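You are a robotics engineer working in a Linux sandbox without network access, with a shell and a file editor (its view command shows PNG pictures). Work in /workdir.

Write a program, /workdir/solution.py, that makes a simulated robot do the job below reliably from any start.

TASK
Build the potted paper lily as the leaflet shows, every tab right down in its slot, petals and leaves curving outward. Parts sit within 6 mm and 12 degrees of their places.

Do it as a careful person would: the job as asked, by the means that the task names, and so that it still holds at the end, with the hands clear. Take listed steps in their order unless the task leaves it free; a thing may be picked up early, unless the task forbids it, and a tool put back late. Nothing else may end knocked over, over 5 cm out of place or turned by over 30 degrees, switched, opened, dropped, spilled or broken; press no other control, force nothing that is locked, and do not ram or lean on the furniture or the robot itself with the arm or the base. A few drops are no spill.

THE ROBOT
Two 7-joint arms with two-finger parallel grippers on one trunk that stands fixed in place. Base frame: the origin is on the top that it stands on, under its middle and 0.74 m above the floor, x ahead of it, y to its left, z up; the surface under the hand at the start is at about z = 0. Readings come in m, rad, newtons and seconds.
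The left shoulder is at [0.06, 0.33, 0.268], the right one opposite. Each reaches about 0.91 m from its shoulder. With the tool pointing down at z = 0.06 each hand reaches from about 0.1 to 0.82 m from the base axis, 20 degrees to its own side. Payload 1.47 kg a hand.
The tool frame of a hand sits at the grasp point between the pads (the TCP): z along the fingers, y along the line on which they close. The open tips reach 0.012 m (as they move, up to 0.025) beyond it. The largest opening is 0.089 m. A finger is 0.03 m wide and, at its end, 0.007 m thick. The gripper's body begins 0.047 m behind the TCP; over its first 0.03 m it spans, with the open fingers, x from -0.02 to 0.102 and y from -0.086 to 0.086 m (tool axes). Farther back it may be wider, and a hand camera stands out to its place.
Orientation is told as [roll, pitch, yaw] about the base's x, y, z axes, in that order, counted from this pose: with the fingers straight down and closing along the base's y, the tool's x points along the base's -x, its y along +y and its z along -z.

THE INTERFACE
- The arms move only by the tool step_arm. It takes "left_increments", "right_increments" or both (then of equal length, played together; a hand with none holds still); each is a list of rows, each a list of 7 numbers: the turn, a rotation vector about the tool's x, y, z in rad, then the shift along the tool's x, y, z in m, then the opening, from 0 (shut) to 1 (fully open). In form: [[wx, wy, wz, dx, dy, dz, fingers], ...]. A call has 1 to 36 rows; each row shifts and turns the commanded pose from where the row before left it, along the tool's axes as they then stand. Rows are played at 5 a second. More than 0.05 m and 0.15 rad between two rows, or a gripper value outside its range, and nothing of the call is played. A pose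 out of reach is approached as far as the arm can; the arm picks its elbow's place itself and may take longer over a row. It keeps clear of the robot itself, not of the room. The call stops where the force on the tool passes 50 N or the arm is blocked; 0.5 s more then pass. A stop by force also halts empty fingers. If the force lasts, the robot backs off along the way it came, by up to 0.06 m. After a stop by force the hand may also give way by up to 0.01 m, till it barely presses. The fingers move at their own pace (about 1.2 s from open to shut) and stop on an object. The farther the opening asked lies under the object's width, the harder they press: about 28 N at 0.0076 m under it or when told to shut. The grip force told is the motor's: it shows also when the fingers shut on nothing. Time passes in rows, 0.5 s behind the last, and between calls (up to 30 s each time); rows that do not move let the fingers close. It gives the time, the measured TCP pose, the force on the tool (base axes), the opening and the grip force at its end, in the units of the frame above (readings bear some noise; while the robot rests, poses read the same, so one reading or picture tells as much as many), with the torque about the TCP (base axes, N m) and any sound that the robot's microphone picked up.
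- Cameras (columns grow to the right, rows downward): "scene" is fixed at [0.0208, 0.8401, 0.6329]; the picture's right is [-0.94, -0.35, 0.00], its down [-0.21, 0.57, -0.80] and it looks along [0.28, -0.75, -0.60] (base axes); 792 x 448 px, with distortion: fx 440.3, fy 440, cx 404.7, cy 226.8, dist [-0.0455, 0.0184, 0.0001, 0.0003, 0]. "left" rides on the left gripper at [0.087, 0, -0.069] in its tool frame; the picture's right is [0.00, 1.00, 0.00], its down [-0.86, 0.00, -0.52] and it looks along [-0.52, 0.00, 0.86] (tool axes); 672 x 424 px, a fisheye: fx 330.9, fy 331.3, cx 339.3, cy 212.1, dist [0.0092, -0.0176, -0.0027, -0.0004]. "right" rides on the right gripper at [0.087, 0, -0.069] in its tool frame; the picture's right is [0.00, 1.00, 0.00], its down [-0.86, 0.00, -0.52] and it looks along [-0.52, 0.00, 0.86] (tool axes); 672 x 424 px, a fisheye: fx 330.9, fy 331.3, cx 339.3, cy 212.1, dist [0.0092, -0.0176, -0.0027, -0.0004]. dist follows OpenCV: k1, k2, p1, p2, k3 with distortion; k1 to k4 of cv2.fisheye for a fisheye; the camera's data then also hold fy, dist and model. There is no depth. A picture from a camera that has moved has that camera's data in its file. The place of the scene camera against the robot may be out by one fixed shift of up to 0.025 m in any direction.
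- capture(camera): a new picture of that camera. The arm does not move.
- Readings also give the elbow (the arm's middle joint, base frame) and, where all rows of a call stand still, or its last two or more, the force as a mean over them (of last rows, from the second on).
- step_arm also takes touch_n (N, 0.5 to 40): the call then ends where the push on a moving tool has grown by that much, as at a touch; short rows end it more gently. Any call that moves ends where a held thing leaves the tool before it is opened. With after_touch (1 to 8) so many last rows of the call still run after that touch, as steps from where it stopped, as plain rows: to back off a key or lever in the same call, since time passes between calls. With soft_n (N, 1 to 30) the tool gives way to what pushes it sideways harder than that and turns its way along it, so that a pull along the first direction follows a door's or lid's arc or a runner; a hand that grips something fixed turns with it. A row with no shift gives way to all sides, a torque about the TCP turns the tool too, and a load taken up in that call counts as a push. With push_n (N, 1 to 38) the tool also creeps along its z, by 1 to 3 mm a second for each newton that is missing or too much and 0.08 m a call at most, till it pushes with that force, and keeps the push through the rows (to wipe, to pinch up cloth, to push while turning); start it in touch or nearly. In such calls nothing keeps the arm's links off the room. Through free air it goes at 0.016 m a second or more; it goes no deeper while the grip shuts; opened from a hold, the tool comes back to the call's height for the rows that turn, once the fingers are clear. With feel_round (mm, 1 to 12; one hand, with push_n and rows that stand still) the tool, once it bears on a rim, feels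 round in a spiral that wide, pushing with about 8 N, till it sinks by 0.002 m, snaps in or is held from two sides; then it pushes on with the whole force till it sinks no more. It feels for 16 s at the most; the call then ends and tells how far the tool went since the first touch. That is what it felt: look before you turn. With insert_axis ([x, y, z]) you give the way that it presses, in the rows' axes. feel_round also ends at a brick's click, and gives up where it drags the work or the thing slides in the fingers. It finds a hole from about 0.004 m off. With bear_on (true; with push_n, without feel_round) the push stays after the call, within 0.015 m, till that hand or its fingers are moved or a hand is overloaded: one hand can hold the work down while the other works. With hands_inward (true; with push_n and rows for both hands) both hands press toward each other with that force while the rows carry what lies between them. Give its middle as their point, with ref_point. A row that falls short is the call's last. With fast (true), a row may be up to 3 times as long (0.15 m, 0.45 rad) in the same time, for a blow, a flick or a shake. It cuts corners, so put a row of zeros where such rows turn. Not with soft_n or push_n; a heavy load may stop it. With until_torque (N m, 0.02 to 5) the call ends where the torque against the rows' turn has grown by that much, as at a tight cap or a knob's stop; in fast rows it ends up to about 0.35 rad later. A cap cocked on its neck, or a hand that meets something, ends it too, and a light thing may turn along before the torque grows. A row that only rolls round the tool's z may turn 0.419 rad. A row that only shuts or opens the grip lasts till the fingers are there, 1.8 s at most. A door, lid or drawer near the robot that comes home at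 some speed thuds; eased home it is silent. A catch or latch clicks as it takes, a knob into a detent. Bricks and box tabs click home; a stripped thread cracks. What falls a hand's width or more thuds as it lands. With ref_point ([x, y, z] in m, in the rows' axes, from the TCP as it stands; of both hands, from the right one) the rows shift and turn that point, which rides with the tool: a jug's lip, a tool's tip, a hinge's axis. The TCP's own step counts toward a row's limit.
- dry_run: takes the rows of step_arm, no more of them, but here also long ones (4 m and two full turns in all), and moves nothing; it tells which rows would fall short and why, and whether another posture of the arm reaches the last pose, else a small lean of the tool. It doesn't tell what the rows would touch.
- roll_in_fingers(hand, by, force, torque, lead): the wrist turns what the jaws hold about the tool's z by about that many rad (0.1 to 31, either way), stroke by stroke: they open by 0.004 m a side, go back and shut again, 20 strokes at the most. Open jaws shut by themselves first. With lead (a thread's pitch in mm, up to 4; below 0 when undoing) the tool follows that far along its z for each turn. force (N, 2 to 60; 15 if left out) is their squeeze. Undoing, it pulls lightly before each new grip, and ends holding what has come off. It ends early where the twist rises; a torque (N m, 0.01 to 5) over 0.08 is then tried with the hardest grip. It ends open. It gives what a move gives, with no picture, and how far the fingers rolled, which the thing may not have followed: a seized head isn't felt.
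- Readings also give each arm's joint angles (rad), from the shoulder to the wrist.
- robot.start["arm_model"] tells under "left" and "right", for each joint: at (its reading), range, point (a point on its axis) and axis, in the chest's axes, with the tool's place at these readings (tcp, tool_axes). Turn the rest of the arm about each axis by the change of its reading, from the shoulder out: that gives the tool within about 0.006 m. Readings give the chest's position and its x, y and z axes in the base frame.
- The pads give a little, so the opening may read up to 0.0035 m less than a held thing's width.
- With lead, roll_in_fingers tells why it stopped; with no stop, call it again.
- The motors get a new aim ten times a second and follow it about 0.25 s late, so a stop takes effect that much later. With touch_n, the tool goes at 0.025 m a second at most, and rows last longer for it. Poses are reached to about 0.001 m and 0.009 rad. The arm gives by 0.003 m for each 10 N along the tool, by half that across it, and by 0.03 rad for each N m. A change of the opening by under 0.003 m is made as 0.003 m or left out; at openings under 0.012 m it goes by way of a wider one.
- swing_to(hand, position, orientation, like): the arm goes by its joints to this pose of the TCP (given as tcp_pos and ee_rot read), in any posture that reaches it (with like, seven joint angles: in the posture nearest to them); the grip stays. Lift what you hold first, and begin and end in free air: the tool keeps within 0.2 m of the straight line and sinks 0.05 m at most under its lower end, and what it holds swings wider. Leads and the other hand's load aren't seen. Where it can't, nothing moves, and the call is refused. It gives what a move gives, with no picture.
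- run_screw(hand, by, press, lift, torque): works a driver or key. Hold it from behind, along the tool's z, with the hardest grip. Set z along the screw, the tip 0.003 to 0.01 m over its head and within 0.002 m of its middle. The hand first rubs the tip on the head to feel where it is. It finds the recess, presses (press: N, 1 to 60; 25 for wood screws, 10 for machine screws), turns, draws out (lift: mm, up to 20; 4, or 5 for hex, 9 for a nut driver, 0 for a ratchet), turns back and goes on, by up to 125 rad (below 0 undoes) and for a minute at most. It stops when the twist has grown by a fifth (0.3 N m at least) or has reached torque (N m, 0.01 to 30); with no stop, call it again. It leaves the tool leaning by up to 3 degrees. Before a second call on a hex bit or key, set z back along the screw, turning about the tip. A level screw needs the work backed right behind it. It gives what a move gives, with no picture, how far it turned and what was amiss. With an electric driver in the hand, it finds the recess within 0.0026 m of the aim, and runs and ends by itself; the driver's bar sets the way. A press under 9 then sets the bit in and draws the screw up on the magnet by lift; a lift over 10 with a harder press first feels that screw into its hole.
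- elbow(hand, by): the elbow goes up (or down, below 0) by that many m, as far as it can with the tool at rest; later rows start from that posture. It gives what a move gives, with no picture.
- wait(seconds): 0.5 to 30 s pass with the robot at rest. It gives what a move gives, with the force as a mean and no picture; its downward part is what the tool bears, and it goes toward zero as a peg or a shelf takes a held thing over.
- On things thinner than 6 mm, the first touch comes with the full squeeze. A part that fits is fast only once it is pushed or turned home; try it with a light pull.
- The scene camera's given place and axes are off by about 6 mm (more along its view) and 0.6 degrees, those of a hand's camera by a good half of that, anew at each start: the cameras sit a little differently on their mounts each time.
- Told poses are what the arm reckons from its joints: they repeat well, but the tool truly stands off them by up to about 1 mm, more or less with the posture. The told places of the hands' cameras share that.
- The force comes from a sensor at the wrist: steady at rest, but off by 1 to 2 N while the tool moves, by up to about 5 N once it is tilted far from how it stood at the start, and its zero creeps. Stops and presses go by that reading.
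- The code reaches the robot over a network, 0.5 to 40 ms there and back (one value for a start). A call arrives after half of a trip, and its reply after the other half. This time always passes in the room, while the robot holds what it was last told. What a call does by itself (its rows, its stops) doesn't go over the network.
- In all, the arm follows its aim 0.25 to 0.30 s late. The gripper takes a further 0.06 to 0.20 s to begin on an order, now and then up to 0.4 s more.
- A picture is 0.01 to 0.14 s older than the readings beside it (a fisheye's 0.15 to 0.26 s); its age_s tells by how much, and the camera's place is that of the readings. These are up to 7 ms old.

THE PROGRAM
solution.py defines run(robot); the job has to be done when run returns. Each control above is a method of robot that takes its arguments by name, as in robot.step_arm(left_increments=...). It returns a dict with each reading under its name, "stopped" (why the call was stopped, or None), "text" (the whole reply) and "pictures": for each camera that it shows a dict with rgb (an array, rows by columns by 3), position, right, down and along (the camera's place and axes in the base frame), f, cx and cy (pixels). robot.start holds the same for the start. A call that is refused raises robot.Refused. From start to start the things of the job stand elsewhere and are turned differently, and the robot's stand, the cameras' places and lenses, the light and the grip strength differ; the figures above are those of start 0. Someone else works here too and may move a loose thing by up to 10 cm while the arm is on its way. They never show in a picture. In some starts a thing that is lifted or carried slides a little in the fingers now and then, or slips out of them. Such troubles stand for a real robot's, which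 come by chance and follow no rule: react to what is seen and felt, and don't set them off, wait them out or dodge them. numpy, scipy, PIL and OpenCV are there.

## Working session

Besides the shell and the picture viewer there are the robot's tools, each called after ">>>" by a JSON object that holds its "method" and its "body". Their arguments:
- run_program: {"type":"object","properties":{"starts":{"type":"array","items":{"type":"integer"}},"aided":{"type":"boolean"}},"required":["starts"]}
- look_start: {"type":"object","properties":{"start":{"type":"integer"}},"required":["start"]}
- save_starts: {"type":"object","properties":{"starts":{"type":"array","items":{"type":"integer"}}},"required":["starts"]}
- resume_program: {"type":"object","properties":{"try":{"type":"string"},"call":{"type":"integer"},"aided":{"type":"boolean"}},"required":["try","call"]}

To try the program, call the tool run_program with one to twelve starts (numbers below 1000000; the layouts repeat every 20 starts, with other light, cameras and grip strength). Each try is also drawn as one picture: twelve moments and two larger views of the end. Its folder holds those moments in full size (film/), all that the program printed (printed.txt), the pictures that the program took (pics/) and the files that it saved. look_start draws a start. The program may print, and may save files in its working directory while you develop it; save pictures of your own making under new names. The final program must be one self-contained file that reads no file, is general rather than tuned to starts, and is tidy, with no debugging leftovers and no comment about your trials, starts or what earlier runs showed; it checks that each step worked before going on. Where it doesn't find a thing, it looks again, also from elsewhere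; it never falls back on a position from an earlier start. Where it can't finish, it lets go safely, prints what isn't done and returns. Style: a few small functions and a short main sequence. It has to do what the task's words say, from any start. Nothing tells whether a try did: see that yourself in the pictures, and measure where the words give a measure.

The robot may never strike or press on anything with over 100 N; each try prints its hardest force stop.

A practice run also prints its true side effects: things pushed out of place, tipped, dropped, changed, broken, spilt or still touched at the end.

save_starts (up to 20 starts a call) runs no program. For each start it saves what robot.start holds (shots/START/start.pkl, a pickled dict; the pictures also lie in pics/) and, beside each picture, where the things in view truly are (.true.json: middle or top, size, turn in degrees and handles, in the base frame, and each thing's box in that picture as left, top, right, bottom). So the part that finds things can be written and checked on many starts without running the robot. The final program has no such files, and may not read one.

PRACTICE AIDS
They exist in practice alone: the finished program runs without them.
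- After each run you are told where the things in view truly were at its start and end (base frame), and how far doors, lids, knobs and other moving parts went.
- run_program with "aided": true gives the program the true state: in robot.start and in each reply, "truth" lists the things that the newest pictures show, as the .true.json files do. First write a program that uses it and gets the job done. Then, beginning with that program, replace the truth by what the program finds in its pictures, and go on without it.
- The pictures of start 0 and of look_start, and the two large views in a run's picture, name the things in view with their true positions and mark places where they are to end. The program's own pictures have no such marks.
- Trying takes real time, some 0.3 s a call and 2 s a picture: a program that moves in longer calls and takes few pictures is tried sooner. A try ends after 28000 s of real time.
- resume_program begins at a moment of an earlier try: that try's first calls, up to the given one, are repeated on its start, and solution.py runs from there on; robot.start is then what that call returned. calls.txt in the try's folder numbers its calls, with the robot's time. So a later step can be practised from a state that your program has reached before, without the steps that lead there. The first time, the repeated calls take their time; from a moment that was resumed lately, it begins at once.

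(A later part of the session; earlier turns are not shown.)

```bash
cd /workdir; wc -l src/*; cat src/00_head.py src/10_shapes.py
```

```text
   98 src/00_head.py
  180 src/10_shapes.py
  248 src/20_vision.py
  116 src/30_arm.py
  339 src/40_motion.py
  229 src/50_survey.py
  352 src/60_task.py
 1562 total
"""Builds the potted paper lily of the leaflet: leaf spray, stamen bunch, then twice three petals.

Parts are found by fitting their outlines in the hand cameras' pictures. Poses are 4 x 4 matrices
in the base frame. A part's own frame has its origin at the shoulder above its tab, z up the stem
and x toward the side to which it curves.
"""
import contextlib
import functools
import itertools
from dataclasses import dataclass, field

import cv2
import numpy as np
from scipy.interpolate import CubicSpline
from scipy.optimize import least_squares, linear_sum_assignment
from scipy.spatial import cKDTree
from scipy.spatial.distance import cdist
from scipy.spatial.transform import Rotation

MM = 0.001
HANDS = ("left", "right")
OTHER = {"left": "right", "right": "left"}
inv = np.linalg.inv
rng = np.random.default_rng(0)


class Setback(Exception):
    """A step did not work, and may be tried anew."""


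class Refusal(Setback):
    """The robot did not make a move, or not as it was asked to."""


def persist(tries, step, *arguments):
    """Takes a step anew after each setback, and gives what it gives."""
    for _ in range(tries - 1):
        try:
            return step(*arguments)
        except Setback as setback:
            print(f"Trying again: {setback}")
    return step(*arguments)


# ---------------------------------------------------------------- poses

def pose(place=(0, 0, 0), axes=np.eye(3)):
    result = np.eye(4)
    result[:3, :3], result[:3, 3] = axes, place
    return result


def shift(x=0.0, y=0.0, z=0.0):
    return pose((x, y, z))


def turn(axis, degrees):
    return pose(axes=Rotation.from_euler(axis, degrees, degrees=True).as_matrix())


def twist(six):
    """The pose, or poses, given by a shift and a rotation vector."""
    six = np.asarray(six, float)
    result = np.tile(np.eye(4), six.shape[:-1] + (1, 1))
    result[..., :3, :3], result[..., :3, 3] = Rotation.from_rotvec(six[..., 3:]).as_matrix(), six[..., :3]
    return result


def untwist(frame):
    return np.r_[frame[:3, 3], Rotation.from_matrix(frame[:3, :3]).as_rotvec()]


def apply(frame, points):
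    return np.asarray(points) @ frame[:3, :3].T + frame[:3, 3]


def unit(vector):
    return np.asarray(vector) / np.linalg.norm(vector, axis=-1, keepdims=True)


def ramp(value, zero, one):
    return np.clip((value - zero) / (one - zero), 0, 1)


def gap(a, b):
    """The distance and the angle in degrees between two poses."""
    six = untwist(inv(a) @ b)
    return np.linalg.norm(six[:3]), np.degrees(np.linalg.norm(six[3:]))


def heading(frame):
    return np.degrees(np.arctan2(frame[1, 0], frame[0, 0]))


DOWN = turn("y", 180)
CAMERA = shift(0.087, 0, -0.069) @ turn("y", -31.1) @ turn("z", 90)


# ---------------------------------------------------------------- the kit

ORANGE, GREEN, PALE, WOOD, MAT = range(5)


def loft(rings, colour):
    """A closed mesh (vertices, faces, the vertices' colours) over rings of points."""
    rings = np.array(rings, float)
    size = rings.shape[1]
    ends = rings[[0, -1]].mean(1, keepdims=True).repeat(size, 1)
    vertices = np.concatenate([ends[:1], rings, ends[1:]]).reshape(-1, 3)
    a = np.arange(len(vertices) - size)
    b = a - a % size + (a + 1) % size
    return vertices, np.vstack([np.c_[a, b, b + size], np.c_[a, b + size, a + size]]), np.full(len(vertices), colour)


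def block(thickness, width, bottom, top):
    corners = np.array([(1, 1), (-1, 1), (-1, -1), (1, -1)]) * (thickness / 2, width / 2)
    return loft([np.c_[corners, np.full(4, z)] * MM for z in np.linspace(bottom, top, 4)], GREEN)


def rod(heights, radii, colour, frame=np.eye(4), sides=12):
    around = np.arange(sides) * 2 * np.pi / sides
    return loft([apply(frame, np.c_[r * np.cos(around), r * np.sin(around), np.full(sides, z)] * MM)
                 for z, r in zip(heights, radii)], colour)


def blade(length, slopes, widths, cup, colour, frame):
    """A paper blade that arches toward +x; its slopes and half widths are given at even steps."""
    along = np.linspace(0, 1, 28)
    slope, half = (CubicSpline(np.linspace(0, 1, len(v)), v)(along)[:, None] for v in (np.radians(slopes), widths))
    steps = (slope[1:] + slope[:-1]) / 2
    x, z = (np.vstack([[0], np.cumsum(f(steps), 0)]) * length / len(steps) for f in (np.sin, np.cos))
    across = np.array([-1, -0.5, 0, 0.5, 1, 1, 0.5, 0, -0.5, -1])
    rise = cup * half * across ** 2 + np.repeat([0.2, -0.2], 5)
    rings = np.stack([x - rise * np.cos(slope), half * across, z + rise * np.sin(slope)], -1)
    return loft(apply(frame, rings * MM), colour)


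class Shape:
    """A mesh, and points spread evenly over it."""

    def __init__(self, meshes):
        offsets = np.cumsum([0] + [len(mesh[0]) for mesh in meshes])
        self.vertices = np.vstack([mesh[0] for mesh in meshes])
        self.faces = np.vstack([mesh[1] + offset for mesh, offset in zip(meshes, offsets)])
        self.colours = np.concatenate([mesh[2] for mesh in meshes])
        a, b, c = self.vertices[self.faces].swapaxes(0, 1)
        normals = np.cross(b - a, c - a)
        areas = np.cumsum(np.linalg.norm(normals, axis=1))
        picked = np.searchsorted(areas, (np.arange(160) + 0.5) / 160 * areas[-1])
        self.dots, self.normals = ((a + b + c) / 3)[picked], unit(normals[picked])
        self.dot_colours = self.colours[self.faces[picked, 0]]
        self.middle = self.dots.mean(0)
        cloud = np.vstack([self.vertices, (a + b + c) / 3])
        self.cloud = cloud[np.unique(np.round(cloud / (2.5 * MM)), axis=0, return_index=True)[1]]
        self.tree = cKDTree(self.cloud)


@dataclass(eq=False)
class Grip:
    """A way to hold a part: the tool's pose in the part's frame, and the jaws' openings before and in the hold."""
    frame: np.ndarray
    wide: float
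    held: float
    asked: float
    cost: float


def grip(point, axes, depth, wide, held, asked, cost):
    """A grip at a point of the part, with the finger tips reaching so deep beyond it."""
    return Grip(shift(*np.multiply(point, MM)) @ axes @ shift(z=depth * MM - finger_tip(held * MM)),
                wide * MM, held * MM, asked * MM, cost)


def stem_grips(height):
    """Grips on the faces of a flat stem, from its end or from either side; the camera is best on the tab's side."""
    ways = itertools.product(range(-105, 106, 15), (90, -90), (0, -12, 12), (4, 1), (18, 13))
    return [grip((0, 0, height - 0.04 * abs(slant)), turn("z", tip) @ turn("x", slant) @ turn("z", roll), depth,
                 wide, 5, 0, abs(tip) / 30 + (4 - depth) / 4 + (18 - wide) / 20 + 0.5 * (slant * roll > 0))
            for slant, roll, tip, depth, wide in ways]


def stem_edge_grips():
    """Grips on the edges of the leaf spray's stem, from behind it, from its end or from under the leaves."""
    ways = itertools.product(range(-45, 166, 15), (180, 0), (3, 8), (4, 2))
    return [grip((0, 0, height), turn("y", slant) @ shift(9 * MM * ramp(slant, 105, 165)) @ turn("z", roll), depth,
                 24, 13.3, 5, 1.5 + (4 - depth) / 4)
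            for slant, roll, height, depth in ways]


def blade_grips(x, z, slope):
    """Grips on the faces of a blade, over either edge."""
    ways = itertools.product((-120, -105, -90, -75, -60, 60, 75, 90, 105, 120), (90, -90), (0, -12, 12), (8, 2))
    return [grip((x, 0, z), turn("y", slope) @ turn("z", tip) @ turn("x", slant) @ turn("z", roll), depth, 26, 7, 0,
                 2 + abs(tip) / 30 + (8 - depth) / 8 + abs(abs(slant) - 90) / 60)
            for slant, roll, tip, depth in ways]


@dataclass(eq=False)
class Kind:
    """A kind of part. Final grips allow setting it in its seat; the others serve only to move it.

    Held at hover, a pose in the frame of its seat, it lets the hand's camera see the hole.
    A force over rub (N) on its way down means that its tab has met the hole's rim; then it is tried a step aside.
    """
    name: str
    shape: Shape
    colour: int
    turns: list
    hover: np.ndarray
    rub: float
    step: float
    final: list
    others: list

    def passing(self):
        """The grips that leave room for the other hand's final grip."""
        taker = np.vstack([carried(self.final[0].frame @ shift(z=z), hand_spheres(self.final[0].wide)) for z in (-0.03, 0)])
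        return [grip for grip in self.others if len(self.turns) == 1
                and sphere_gap(carried(grip.frame, hand_spheres(grip.wide)), taker) > 0.012]


def finger_tip(width):
    """How far the finger tips reach beyond the TCP at this opening."""
    return np.sqrt(0.055 ** 2 - (width / 2 - 0.009) ** 2) - 0.030


def leaf(length, slopes, side):
    return blade(length, slopes, (4.7, 7.2, 8.45, 8.3, 7, 3.95, 0.6), 0.29, GREEN,
                 shift(0.6 * MM, 0, 15 * MM) @ turn("z", side))


def filament(angle):
    frame = turn("z", angle) @ shift(3.3 * MM, 0, 38.4 * MM) @ turn("y", 14.7)
    return [rod((0, 28.2), (1.2, 1), PALE, frame, 5), rod((28.2, 40.8), (2.35, 2.35), ORANGE, frame, 6)]


def stamen_grips(height, leans, held):
    """Grips across the stamen from all round; rolled by 180 degrees, the camera is on the anthers' side."""
    ways = itertools.product(leans, (180, 0), range(0, 360, 15), (5, 2), (11, 5))
    return [grip((0, 0, height), turn("z", side) @ turn("y", 90 + lean) @ turn("z", roll), depth, held + spare, held,
                 held - 13, abs(lean - leans[0]) / 40 + (180 - roll) / 120 + (5 - depth) / 3 + (11 - spare) / 12)
            for lean, roll, side, depth, spare in ways]


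TAB, COLLAR = 14 * MM, 8 * MM
PETAL = Kind("petal", Shape([block(3.6, 9.8, -13.8, 0), block(5, 12, 0, 7.8),
                             blade(109.2, (3.8, 31.1, 56.7, 85.8, 153.2),
                                   (6.4, 8.3, 11.6, 14.5, 17.1, 17.3, 15.1, 9.1, 0.5), 0.24, ORANGE,
                                   shift(0.8 * MM, 0, 7.8 * MM))]), ORANGE, [0],
             shift(0.035, 0, 0.025) @ turn("y", 6), 0.8, 0.9 * MM,
             [grip((38, 0, 61), turn("y", 180 + lean), 12, wide, 35, 30, lean / 20 + (47 - wide) / 2)
              for wide in (47, 43) for lean in (0, 10)],
             stem_grips(2) + blade_grips(5, 29, 26) + blade_grips(24, 53, 55) + blade_grips(46, 63, 78))
SPRAY = Kind("leaf spray", Shape([block(3.6, 9.8, -14, 0), block(5, 13.3, 0, 16),
                                  leaf(94, (38.9, 58.6, 81.6, 109.1, 117.2), 0),
                                  *(leaf(81.4, (36, 55.9, 81.5, 111.7, 122.4), side) for side in (30.2, -30.2))]),
             GREEN, [0], shift(0.015, 0, 0.035) @ turn("y", 6), 0.55, 0.9 * MM,
             [grip((54, 0, 25), DOWN, 9, 85, 70, 63, 0)], stem_grips(3) + stem_edge_grips())
STAMEN = Kind("stamen bunch", Shape([rod((-14.5, -13.8, -12, 0, 0, 7, 19, 34, 47.5, 49.5, 78),
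                                         (0.6, 2.1, 2.95, 2.95, 6, 6.75, 6.85, 6.4, 6.4, 2, 1.5), PALE),
                                     *(mesh for angle in range(0, 360, 60) for mesh in filament(angle))]),
              PALE, range(0, 360, 15), shift(z=0.032), 1.3, 2.2 * MM, stamen_grips(28, (15, 0, 30), 13),
              stamen_grips(4, (0, -20, 20), 13) + stamen_grips(70, (0, -20, 20), 30))


@dataclass(eq=False)
class Seat:
    """A part's place, in the frame of the pot: z up from the table, x toward the slot in the soil."""
    name: str
    kind: Kind
    frame: np.ndarray


HEAD_HEIGHT = 0.121
SEATS = [Seat("leaf spray", SPRAY, shift(0.0375, 0, 0.065)), Seat("stamen bunch", STAMEN, shift(z=HEAD_HEIGHT)),
         *(Seat(f"petal at {angle} degrees", PETAL, turn("z", angle) @ shift(0.0185, 0, HEAD_HEIGHT))
           for angle in (0, 120, 240, 60, 180, 300))]
```

```bash
cd /workdir; cat src/20_vision.py
```

```text
# ---------------------------------------------------------------- pictures

def colour_maps(image):
    """How surely each pixel shows a petal, green paper, the stamen, wood or the board's mat."""
    total = image.sum(2) + 4
    r, g, b = image.transpose(2, 0, 1) / total
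    tests = [(ramp(r - b, 0.2, 0.4), ramp(r - g, 0.08, 0.18)),
             (ramp(g - b, 0.25, 0.4), ramp(g - r, 0.08, 0.16)),
             (ramp(g - b, 0.1, 0.17), ramp(g - r, -0.04, 0), ramp(r - b, 0.04, 0.12), ramp(g - r, 0.17, 0.11)),
             (ramp(r - g, 0, 0.025), ramp(r - b, 0.05, 0.1), ramp(r - b, 0.45, 0.35), ramp(g, 0.4, 0.38)),
             (ramp(g - r, 0.05, 0.11), ramp(g - b, 0.33, 0.25), ramp(g - b, 0.02, 0.05))]
    return np.array([np.min(test, 0) * ramp(total, 15, 35) for test in tests])


def sample(image, pixels):
    pixels = pixels.astype(np.float32)
    return cv2.remap(image, pixels[..., 0], pixels[..., 1], cv2.INTER_LINEAR, borderMode=cv2.BORDER_REPLICATE)


class View:
    """A fisheye picture with its camera, its colour maps and the pixels hidden by things already known."""

    def __init__(self, picture, mount):
        axes = Rotation.from_matrix(np.array([picture["right"], picture["down"], picture["along"]]).T)
        self.told = pose(picture["position"], axes.as_matrix())
        self.frame = self.told @ mount
        self.focal = np.array([picture["f"], picture["fy"]])
        self.centre = np.array([picture["cx"], picture["cy"]])
        self.lens = np.r_[picture["dist"][::-1], 1]
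        self.image = cv2.GaussianBlur(picture["rgb"].astype(np.float32), (0, 0), 0.6)
        self.size = np.array(self.image.shape[1::-1])
        self.maps = colour_maps(self.image)
        self.hidden = np.zeros(self.image.shape[:2], bool)

    @property
    def eye(self):
        return self.frame[:3, 3]

    def project(self, points):
        local = (points - self.eye) @ self.frame[:3, :3]
        aside = np.hypot(local[..., 0], local[..., 1]) + 1e-12
        angle = np.arctan2(aside, local[..., 2])
        bent = np.minimum(angle, 1.3)
        return local[..., :2] * (angle * np.polyval(self.lens, bent ** 2) / aside)[..., None] * self.focal + self.centre

    def rays(self, pixels):
        flat = (pixels - self.centre) / self.focal
        angle = radius = np.linalg.norm(flat, axis=-1, keepdims=True) + 1e-12
        for _ in range(5):
            angle = radius / np.polyval(self.lens, np.minimum(angle, 1.3) ** 2)
        return np.concatenate([flat * np.sin(angle) / radius, np.cos(angle)], -1) @ self.frame[:3, :3].T

    def at_height(self, pixels, z):
        rays = self.rays(pixels)
        return self.eye + rays * ((z - self.eye[2]) / np.minimum(rays[..., 2:], -0.01))

    def within(self, pixels, border=3):
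        return ((pixels > border) & (pixels < self.size - 1 - border)).all(-1)

    def shows(self, point):
        pixel = self.project(point)
        return self.within(pixel, 15) and not self.hidden[int(pixel[1]), int(pixel[0])]

    def silhouette(self, shape, frame, scale=1):
        pixels = self.project(apply(frame, shape.vertices))
        mask = np.zeros(self.size[::-1] * scale, np.uint8)
        corners = pixels[shape.faces]
        a, b = corners[:, 1] - corners[:, 0], corners[:, 2] - corners[:, 0]
        facing = shape.faces[a[:, 0] * b[:, 1] - a[:, 1] * b[:, 0] > 1e-9]
        triangles = np.round(((pixels[facing] + 0.5) * scale - 0.5) * 16).astype(np.int32)
        for triangle, colour in zip(triangles, shape.colours[facing[:, 0]].tolist()):
            cv2.fillConvexPoly(mask, triangle, 1 + colour, 8, 4)
        return mask, pixels, facing

    def outline(self, shape, frame, buried=-1.0):
        """Points on a shape's outline (in its own frame), their pixels, outward normals and colours."""
        mask, pixels, facing = self.silhouette(shape, frame, 3)
        edges = np.vstack([facing[:, [0, 1]], facing[:, [1, 2]], facing[:, [2, 0]]])
        edges = edges[~np.isin(edges @ (len(pixels), 1), edges @ (1, len(pixels)))]
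        lengths = np.linalg.norm(pixels[edges[:, 1]] - pixels[edges[:, 0]], axis=1)
        marks = np.arange(1, lengths.sum(), max(2.5, lengths.sum() / 700))
        which = np.searchsorted(np.cumsum(lengths), marks)
        share = ((np.cumsum(lengths)[which] - marks) / lengths[which])[:, None]
        a, b = edges[which].T
        points = shape.vertices[a] * share + shape.vertices[b] * (1 - share)
        spots, normals = self.project(apply(frame, points)), unit(pixels[b] - pixels[a])[:, ::-1] * (1, -1)
        free = self.within(spots, 5) & (points[:, 2] > buried)
        for out in (0.8, 2):
            column, row = np.clip(np.round((spots + normals * out) * 3 + 1), 0, self.size * 3 - 1).astype(int).T
            free &= (mask[row, column] == 0) | (mask[row, column] > 1) & (shape.colours[a] == ORANGE)
        return points[free], spots[free], normals[free], shape.colours[a[free]]

    def edges(self, spots, normals, colours, reach):
        """How far out along each normal that colour ends, and whether such an edge was found."""
        steps = np.arange(-reach - 3, reach + 3.1, 0.5)
        track = spots[:, None] + normals[:, None] * steps[:, None]
        inside = np.choose(colours[:, None], [sample(layer, track) for layer in self.maps[:3]])
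        shades = sample(self.image, track)
        contrast = np.linalg.norm(shades[:, 8:-4] - shades[:, 4:-8], axis=2)
        light = shades.sum(2) + 1
        beyond = inside[:, 12:] * ramp(np.maximum(light[:, 10:-2], light[:, 12:]) / light[:, 2:-10], 0.55, 0.85)
        drop = np.maximum(inside[:, 1:-11], inside[:, 4:-8]) - beyond
        peaks = (contrast[:, 1:-1] >= np.maximum(contrast[:, :-2], contrast[:, 2:])) & (drop[:, 1:-1] > 0.4)
        merit = peaks * contrast[:, 1:-1] * np.exp(-(steps[7:-7] / reach) ** 2)
        rows, best = np.arange(len(spots)), merit.argmax(1)
        before, at, after = (contrast[rows, best + k] for k in range(3))
        return steps[7 + best] + 0.25 * (before - after) / np.minimum(before - 2 * at + after, -1e-6), merit.any(1)

    def hide(self, mask):
        self.hidden |= mask > 0

    def hide_spheres(self, spheres):
        mask = np.zeros(self.hidden.shape, np.uint8)
        radii = self.focal[0] * spheres[:, 3] / np.linalg.norm(spheres[:, :3] - self.eye, axis=1)
        for pixel, radius in zip(self.project(spheres[:, :3]), radii):
            cv2.circle(mask, np.round(pixel).astype(int), int(1.15 * radius + 2), 1, -1)
        self.hide(mask & (self.maps[:3].max(0) < 0.3))

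    def hide_shape(self, shape, frame):
        self.hide(cv2.dilate(self.silhouette(shape, frame)[0], np.ones((5, 5), np.uint8)))


def refine(shape, frame, views, buried=-1.0):
    """The pose near this one in which a shape's outline fits the pictures, and the share that fits in each.

    Up to the height that is buried, the shape is left out.
    """
    pivot, moved = shift(*shape.middle), np.zeros(6)
    stiffness = np.diag(np.repeat([200.0, 10.0], 3) ** 2)
    for reach in (11, 8, 7, 6, 4, 3, 2, 2):
        rows, shares = [np.zeros((0, 8))], np.zeros(len(views))
        for index, view in enumerate(views):
            points, spots, normals, colours = view.outline(shape, frame, buried)
            if len(points) < 15:
                continue
            miss, found = view.edges(spots, normals, colours, reach + 0.5)
            shown = found | (sample(view.hidden.astype(np.float32), spots[None])[0] == 0) & (points[:, 2] > 0)
            shares[index] = (found & (np.abs(miss) < 1.3)).sum() / max(shown.sum(), 0.55 * len(points), 20)
            nudged = [view.project(apply(frame @ pivot @ nudge @ inv(pivot), points)) for nudge in twist(np.eye(6) * 1e-5)]
            slopes = ((np.array(nudged) - spots) * normals).sum(2).T / 1e-5
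            rows.append(np.c_[slopes, miss, np.where(points[:, 2] < 8 * MM, 3, 1)][found])
        rows, step = np.vstack(rows), np.zeros(6)
        slopes, misses, weights = rows[:, :6], rows[:, 6], rows[:, 7]
        for _ in range(4):
            weighted = slopes.T * weights / (1 + ((misses - slopes @ step) / (0.3 * reach)) ** 2)
            step = np.linalg.solve(weighted @ slopes + stiffness, weighted @ misses - stiffness @ moved)
        frame, moved = frame @ pivot @ twist(step) @ inv(pivot), moved + step
    return frame, shares


def cover(shape, frames, views, layers):
    """For each pose, how much more of the shape falls on its own colours than beside them."""
    total = np.zeros(len(frames))
    dots = (shape.dots - shape.middle) @ frames[:, :3, :3].swapaxes(1, 2) + frames[:, None, :3, 3]
    for view, layer in zip(views, layers):
        toward = np.einsum("nab,na->nb", frames[:, :3, :3], unit(view.eye - frames[:, :3, 3]))
        column, row = np.clip(view.project(dots) + 0.5, 0, view.size - 1).astype(int).transpose(2, 0, 1)
        total += (np.maximum(toward @ shape.normals.T, 0.05) * layer[shape.dot_colours, row, column]).sum(1)
    return total


def evidence(view, spread):
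    """Maps that are positive on each colour, negative beside it and zero where nothing is seen."""
    layers = [cv2.GaussianBlur(cv2.dilate(layer * ~view.hidden, np.ones((spread, spread))), (0, 0), spread / 2)
              for layer in view.maps[:3]]
    return (np.array(layers) - 0.45) * np.pad(~view.hidden[1:-1, 1:-1], 1)


def recognise(shape, views, place, like=None, buried=-1.0):
    """Seeks the pose of a shape near a place, in any attitude or in one like the given; gives what refine gives."""
    spins = Rotation.random(2500, random_state=rng).as_rotvec() if like is None else rng.normal(0, 0.25, (2500, 3))
    frames = shift(*place) @ twist(np.c_[rng.normal(0, 4 * MM, (2500, 3)), spins])
    frames = frames[:, None] if like is None else frames[:, None] @ pose(axes=like[:3, :3])
    for keep, size, spread in zip((60, 50, 40, 30, 20, 12, 8), (1, 0.8, 0.6, 0.45, 0.3, 0.2, 0.12), (7, 5, 5, 3, 3, 3, 1)):
        scores = cover(shape, frames.reshape(-1, 4, 4), views, [evidence(view, spread) for view in views])
        scores = scores.reshape(frames.shape[:2])
        best = np.argsort(-scores.max(1))[:keep]
        leaders = frames[best, scores.argmax(1)[best]]
        noise = rng.normal(0, size, (900 // keep, 6)) * np.repeat([6 * MM, 0.2], 3)
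        frames = leaders[:, None] @ twist(np.vstack([np.zeros(6), noise]))
    distinct = [a for count, a in enumerate(leaders) if all(gap(a, b)[1] > 25 for b in leaders[:count])]
    fits = [refine(shape, frame @ shift(*-shape.middle), views, buried) for frame in distinct[:4]]
    return max(fits, key=lambda fit: fit[1].sum())


def clusters(views, colour, points):
    """Places, the likeliest first, at which all the views that see them show this colour."""
    votes = []
    for view in views:
        pixels = view.project(points)
        column, row = np.clip(pixels + 0.5, 0, view.size - 1).astype(int).T
        layer = cv2.dilate(view.maps[colour] * ~view.hidden, np.ones((5, 5)))
        votes.append(np.where(view.within(pixels) & ~view.hidden[row, column], np.sign(layer[row, column] - 0.6), 0))
    ayes, noes = (np.array(votes) > 0).sum(0), (np.array(votes) < 0).sum(0)
    points = points[ayes >= 2 + 2 * noes]
    while len(points) > 5:
        tree = cKDTree(points)
        densest = points[tree.query_ball_point(points, 0.025, return_length=True).argmax()]
        near = np.linalg.norm(points - densest, axis=1) < 0.045
        if near.sum() < 6:
            break
        yield points[near].mean(0)
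        points = points[~near]


def plan_view(view, frame, half, pitch):
    """The picture as it lies on the xy plane of a frame: its green channel, and how surely that is green paper."""
    x, y = np.meshgrid(*(np.arange(-round(h / pitch), round(h / pitch) + 1) * pitch for h in half))
    pixels = view.project(apply(frame, np.stack([x, y, 0 * x], -1)))
    return sample(view.image[..., 1], pixels), sample(view.maps[GREEN], pixels) * view.within(pixels)


def pattern(holes, half, pitch):
    """How these holes look from above: light, with the holes dark."""
    x, y = np.meshgrid(*(np.arange(-round(h / pitch), round(h / pitch) + 1) * pitch for h in half))
    points, light = np.stack([x, y, 0 * x], -1), np.ones(x.shape)
    for frame, is_round in holes:
        local = np.abs(apply(inv(frame), points)[..., :2])
        outside = np.linalg.norm(local, axis=-1) - 3.1 * MM if is_round else (local - (2.1 * MM, 5.1 * MM)).max(-1)
        light = np.minimum(light, ramp(outside, -0.7 * MM, 0.7 * MM))
    return light.astype(np.float32)


def spot_hole(view, frame, is_round, reach):
    """Where the hole expected at this pose truly is, or None if it is not seen there."""
    pitch, half = 0.1 * MM, np.array([4.6, 4.6] if is_round else [3.6, 6.6]) * MM
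    if not view.within(view.project(frame[:3, 3]), 12):
        return None
    shades = plan_view(view, frame, half + reach, pitch)[0]
    match = cv2.matchTemplate(shades, pattern([(np.eye(4), is_round)], half, pitch), cv2.TM_CCOEFF_NORMED)
    _, score, _, best = cv2.minMaxLoc(match)
    offset = (np.array(best) - (np.array(match.shape[::-1]) - 1) / 2) * pitch
    return apply(frame, np.r_[offset, 0]) if score > 0.8 and np.abs(offset).max() < reach - pitch else None


def spot_head(view, centre, half):
    """The pose of the pot as its head shows it, but for sixths of a turn; None if the head is not seen."""
    pitch, found = 0.8 * MM, []
    shades, green = plan_view(view, shift(*centre, HEAD_HEIGHT), half, pitch)
    green = cv2.blur(green, (41, 41))[25:-25, 25:-25]
    for angle in range(0, 60, 5):
        holes = [(turn("z", angle) @ seat.frame, seat.kind is STAMEN) for seat in SEATS[1:]]
        match = cv2.matchTemplate(shades, pattern(holes, (0.02, 0.02), pitch), cv2.TM_CCOEFF_NORMED) * (green > 0.6)
        _, score, _, best = cv2.minMaxLoc(match)
        offset = (np.array(best) - (np.array(match.shape[::-1]) - 1) / 2) * pitch
        found.append((score, shift(*(centre + offset)) @ turn("z", angle)))
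    score, frame = max(found, key=lambda pair: pair[0])
    return frame if score > 0.55 else None
```

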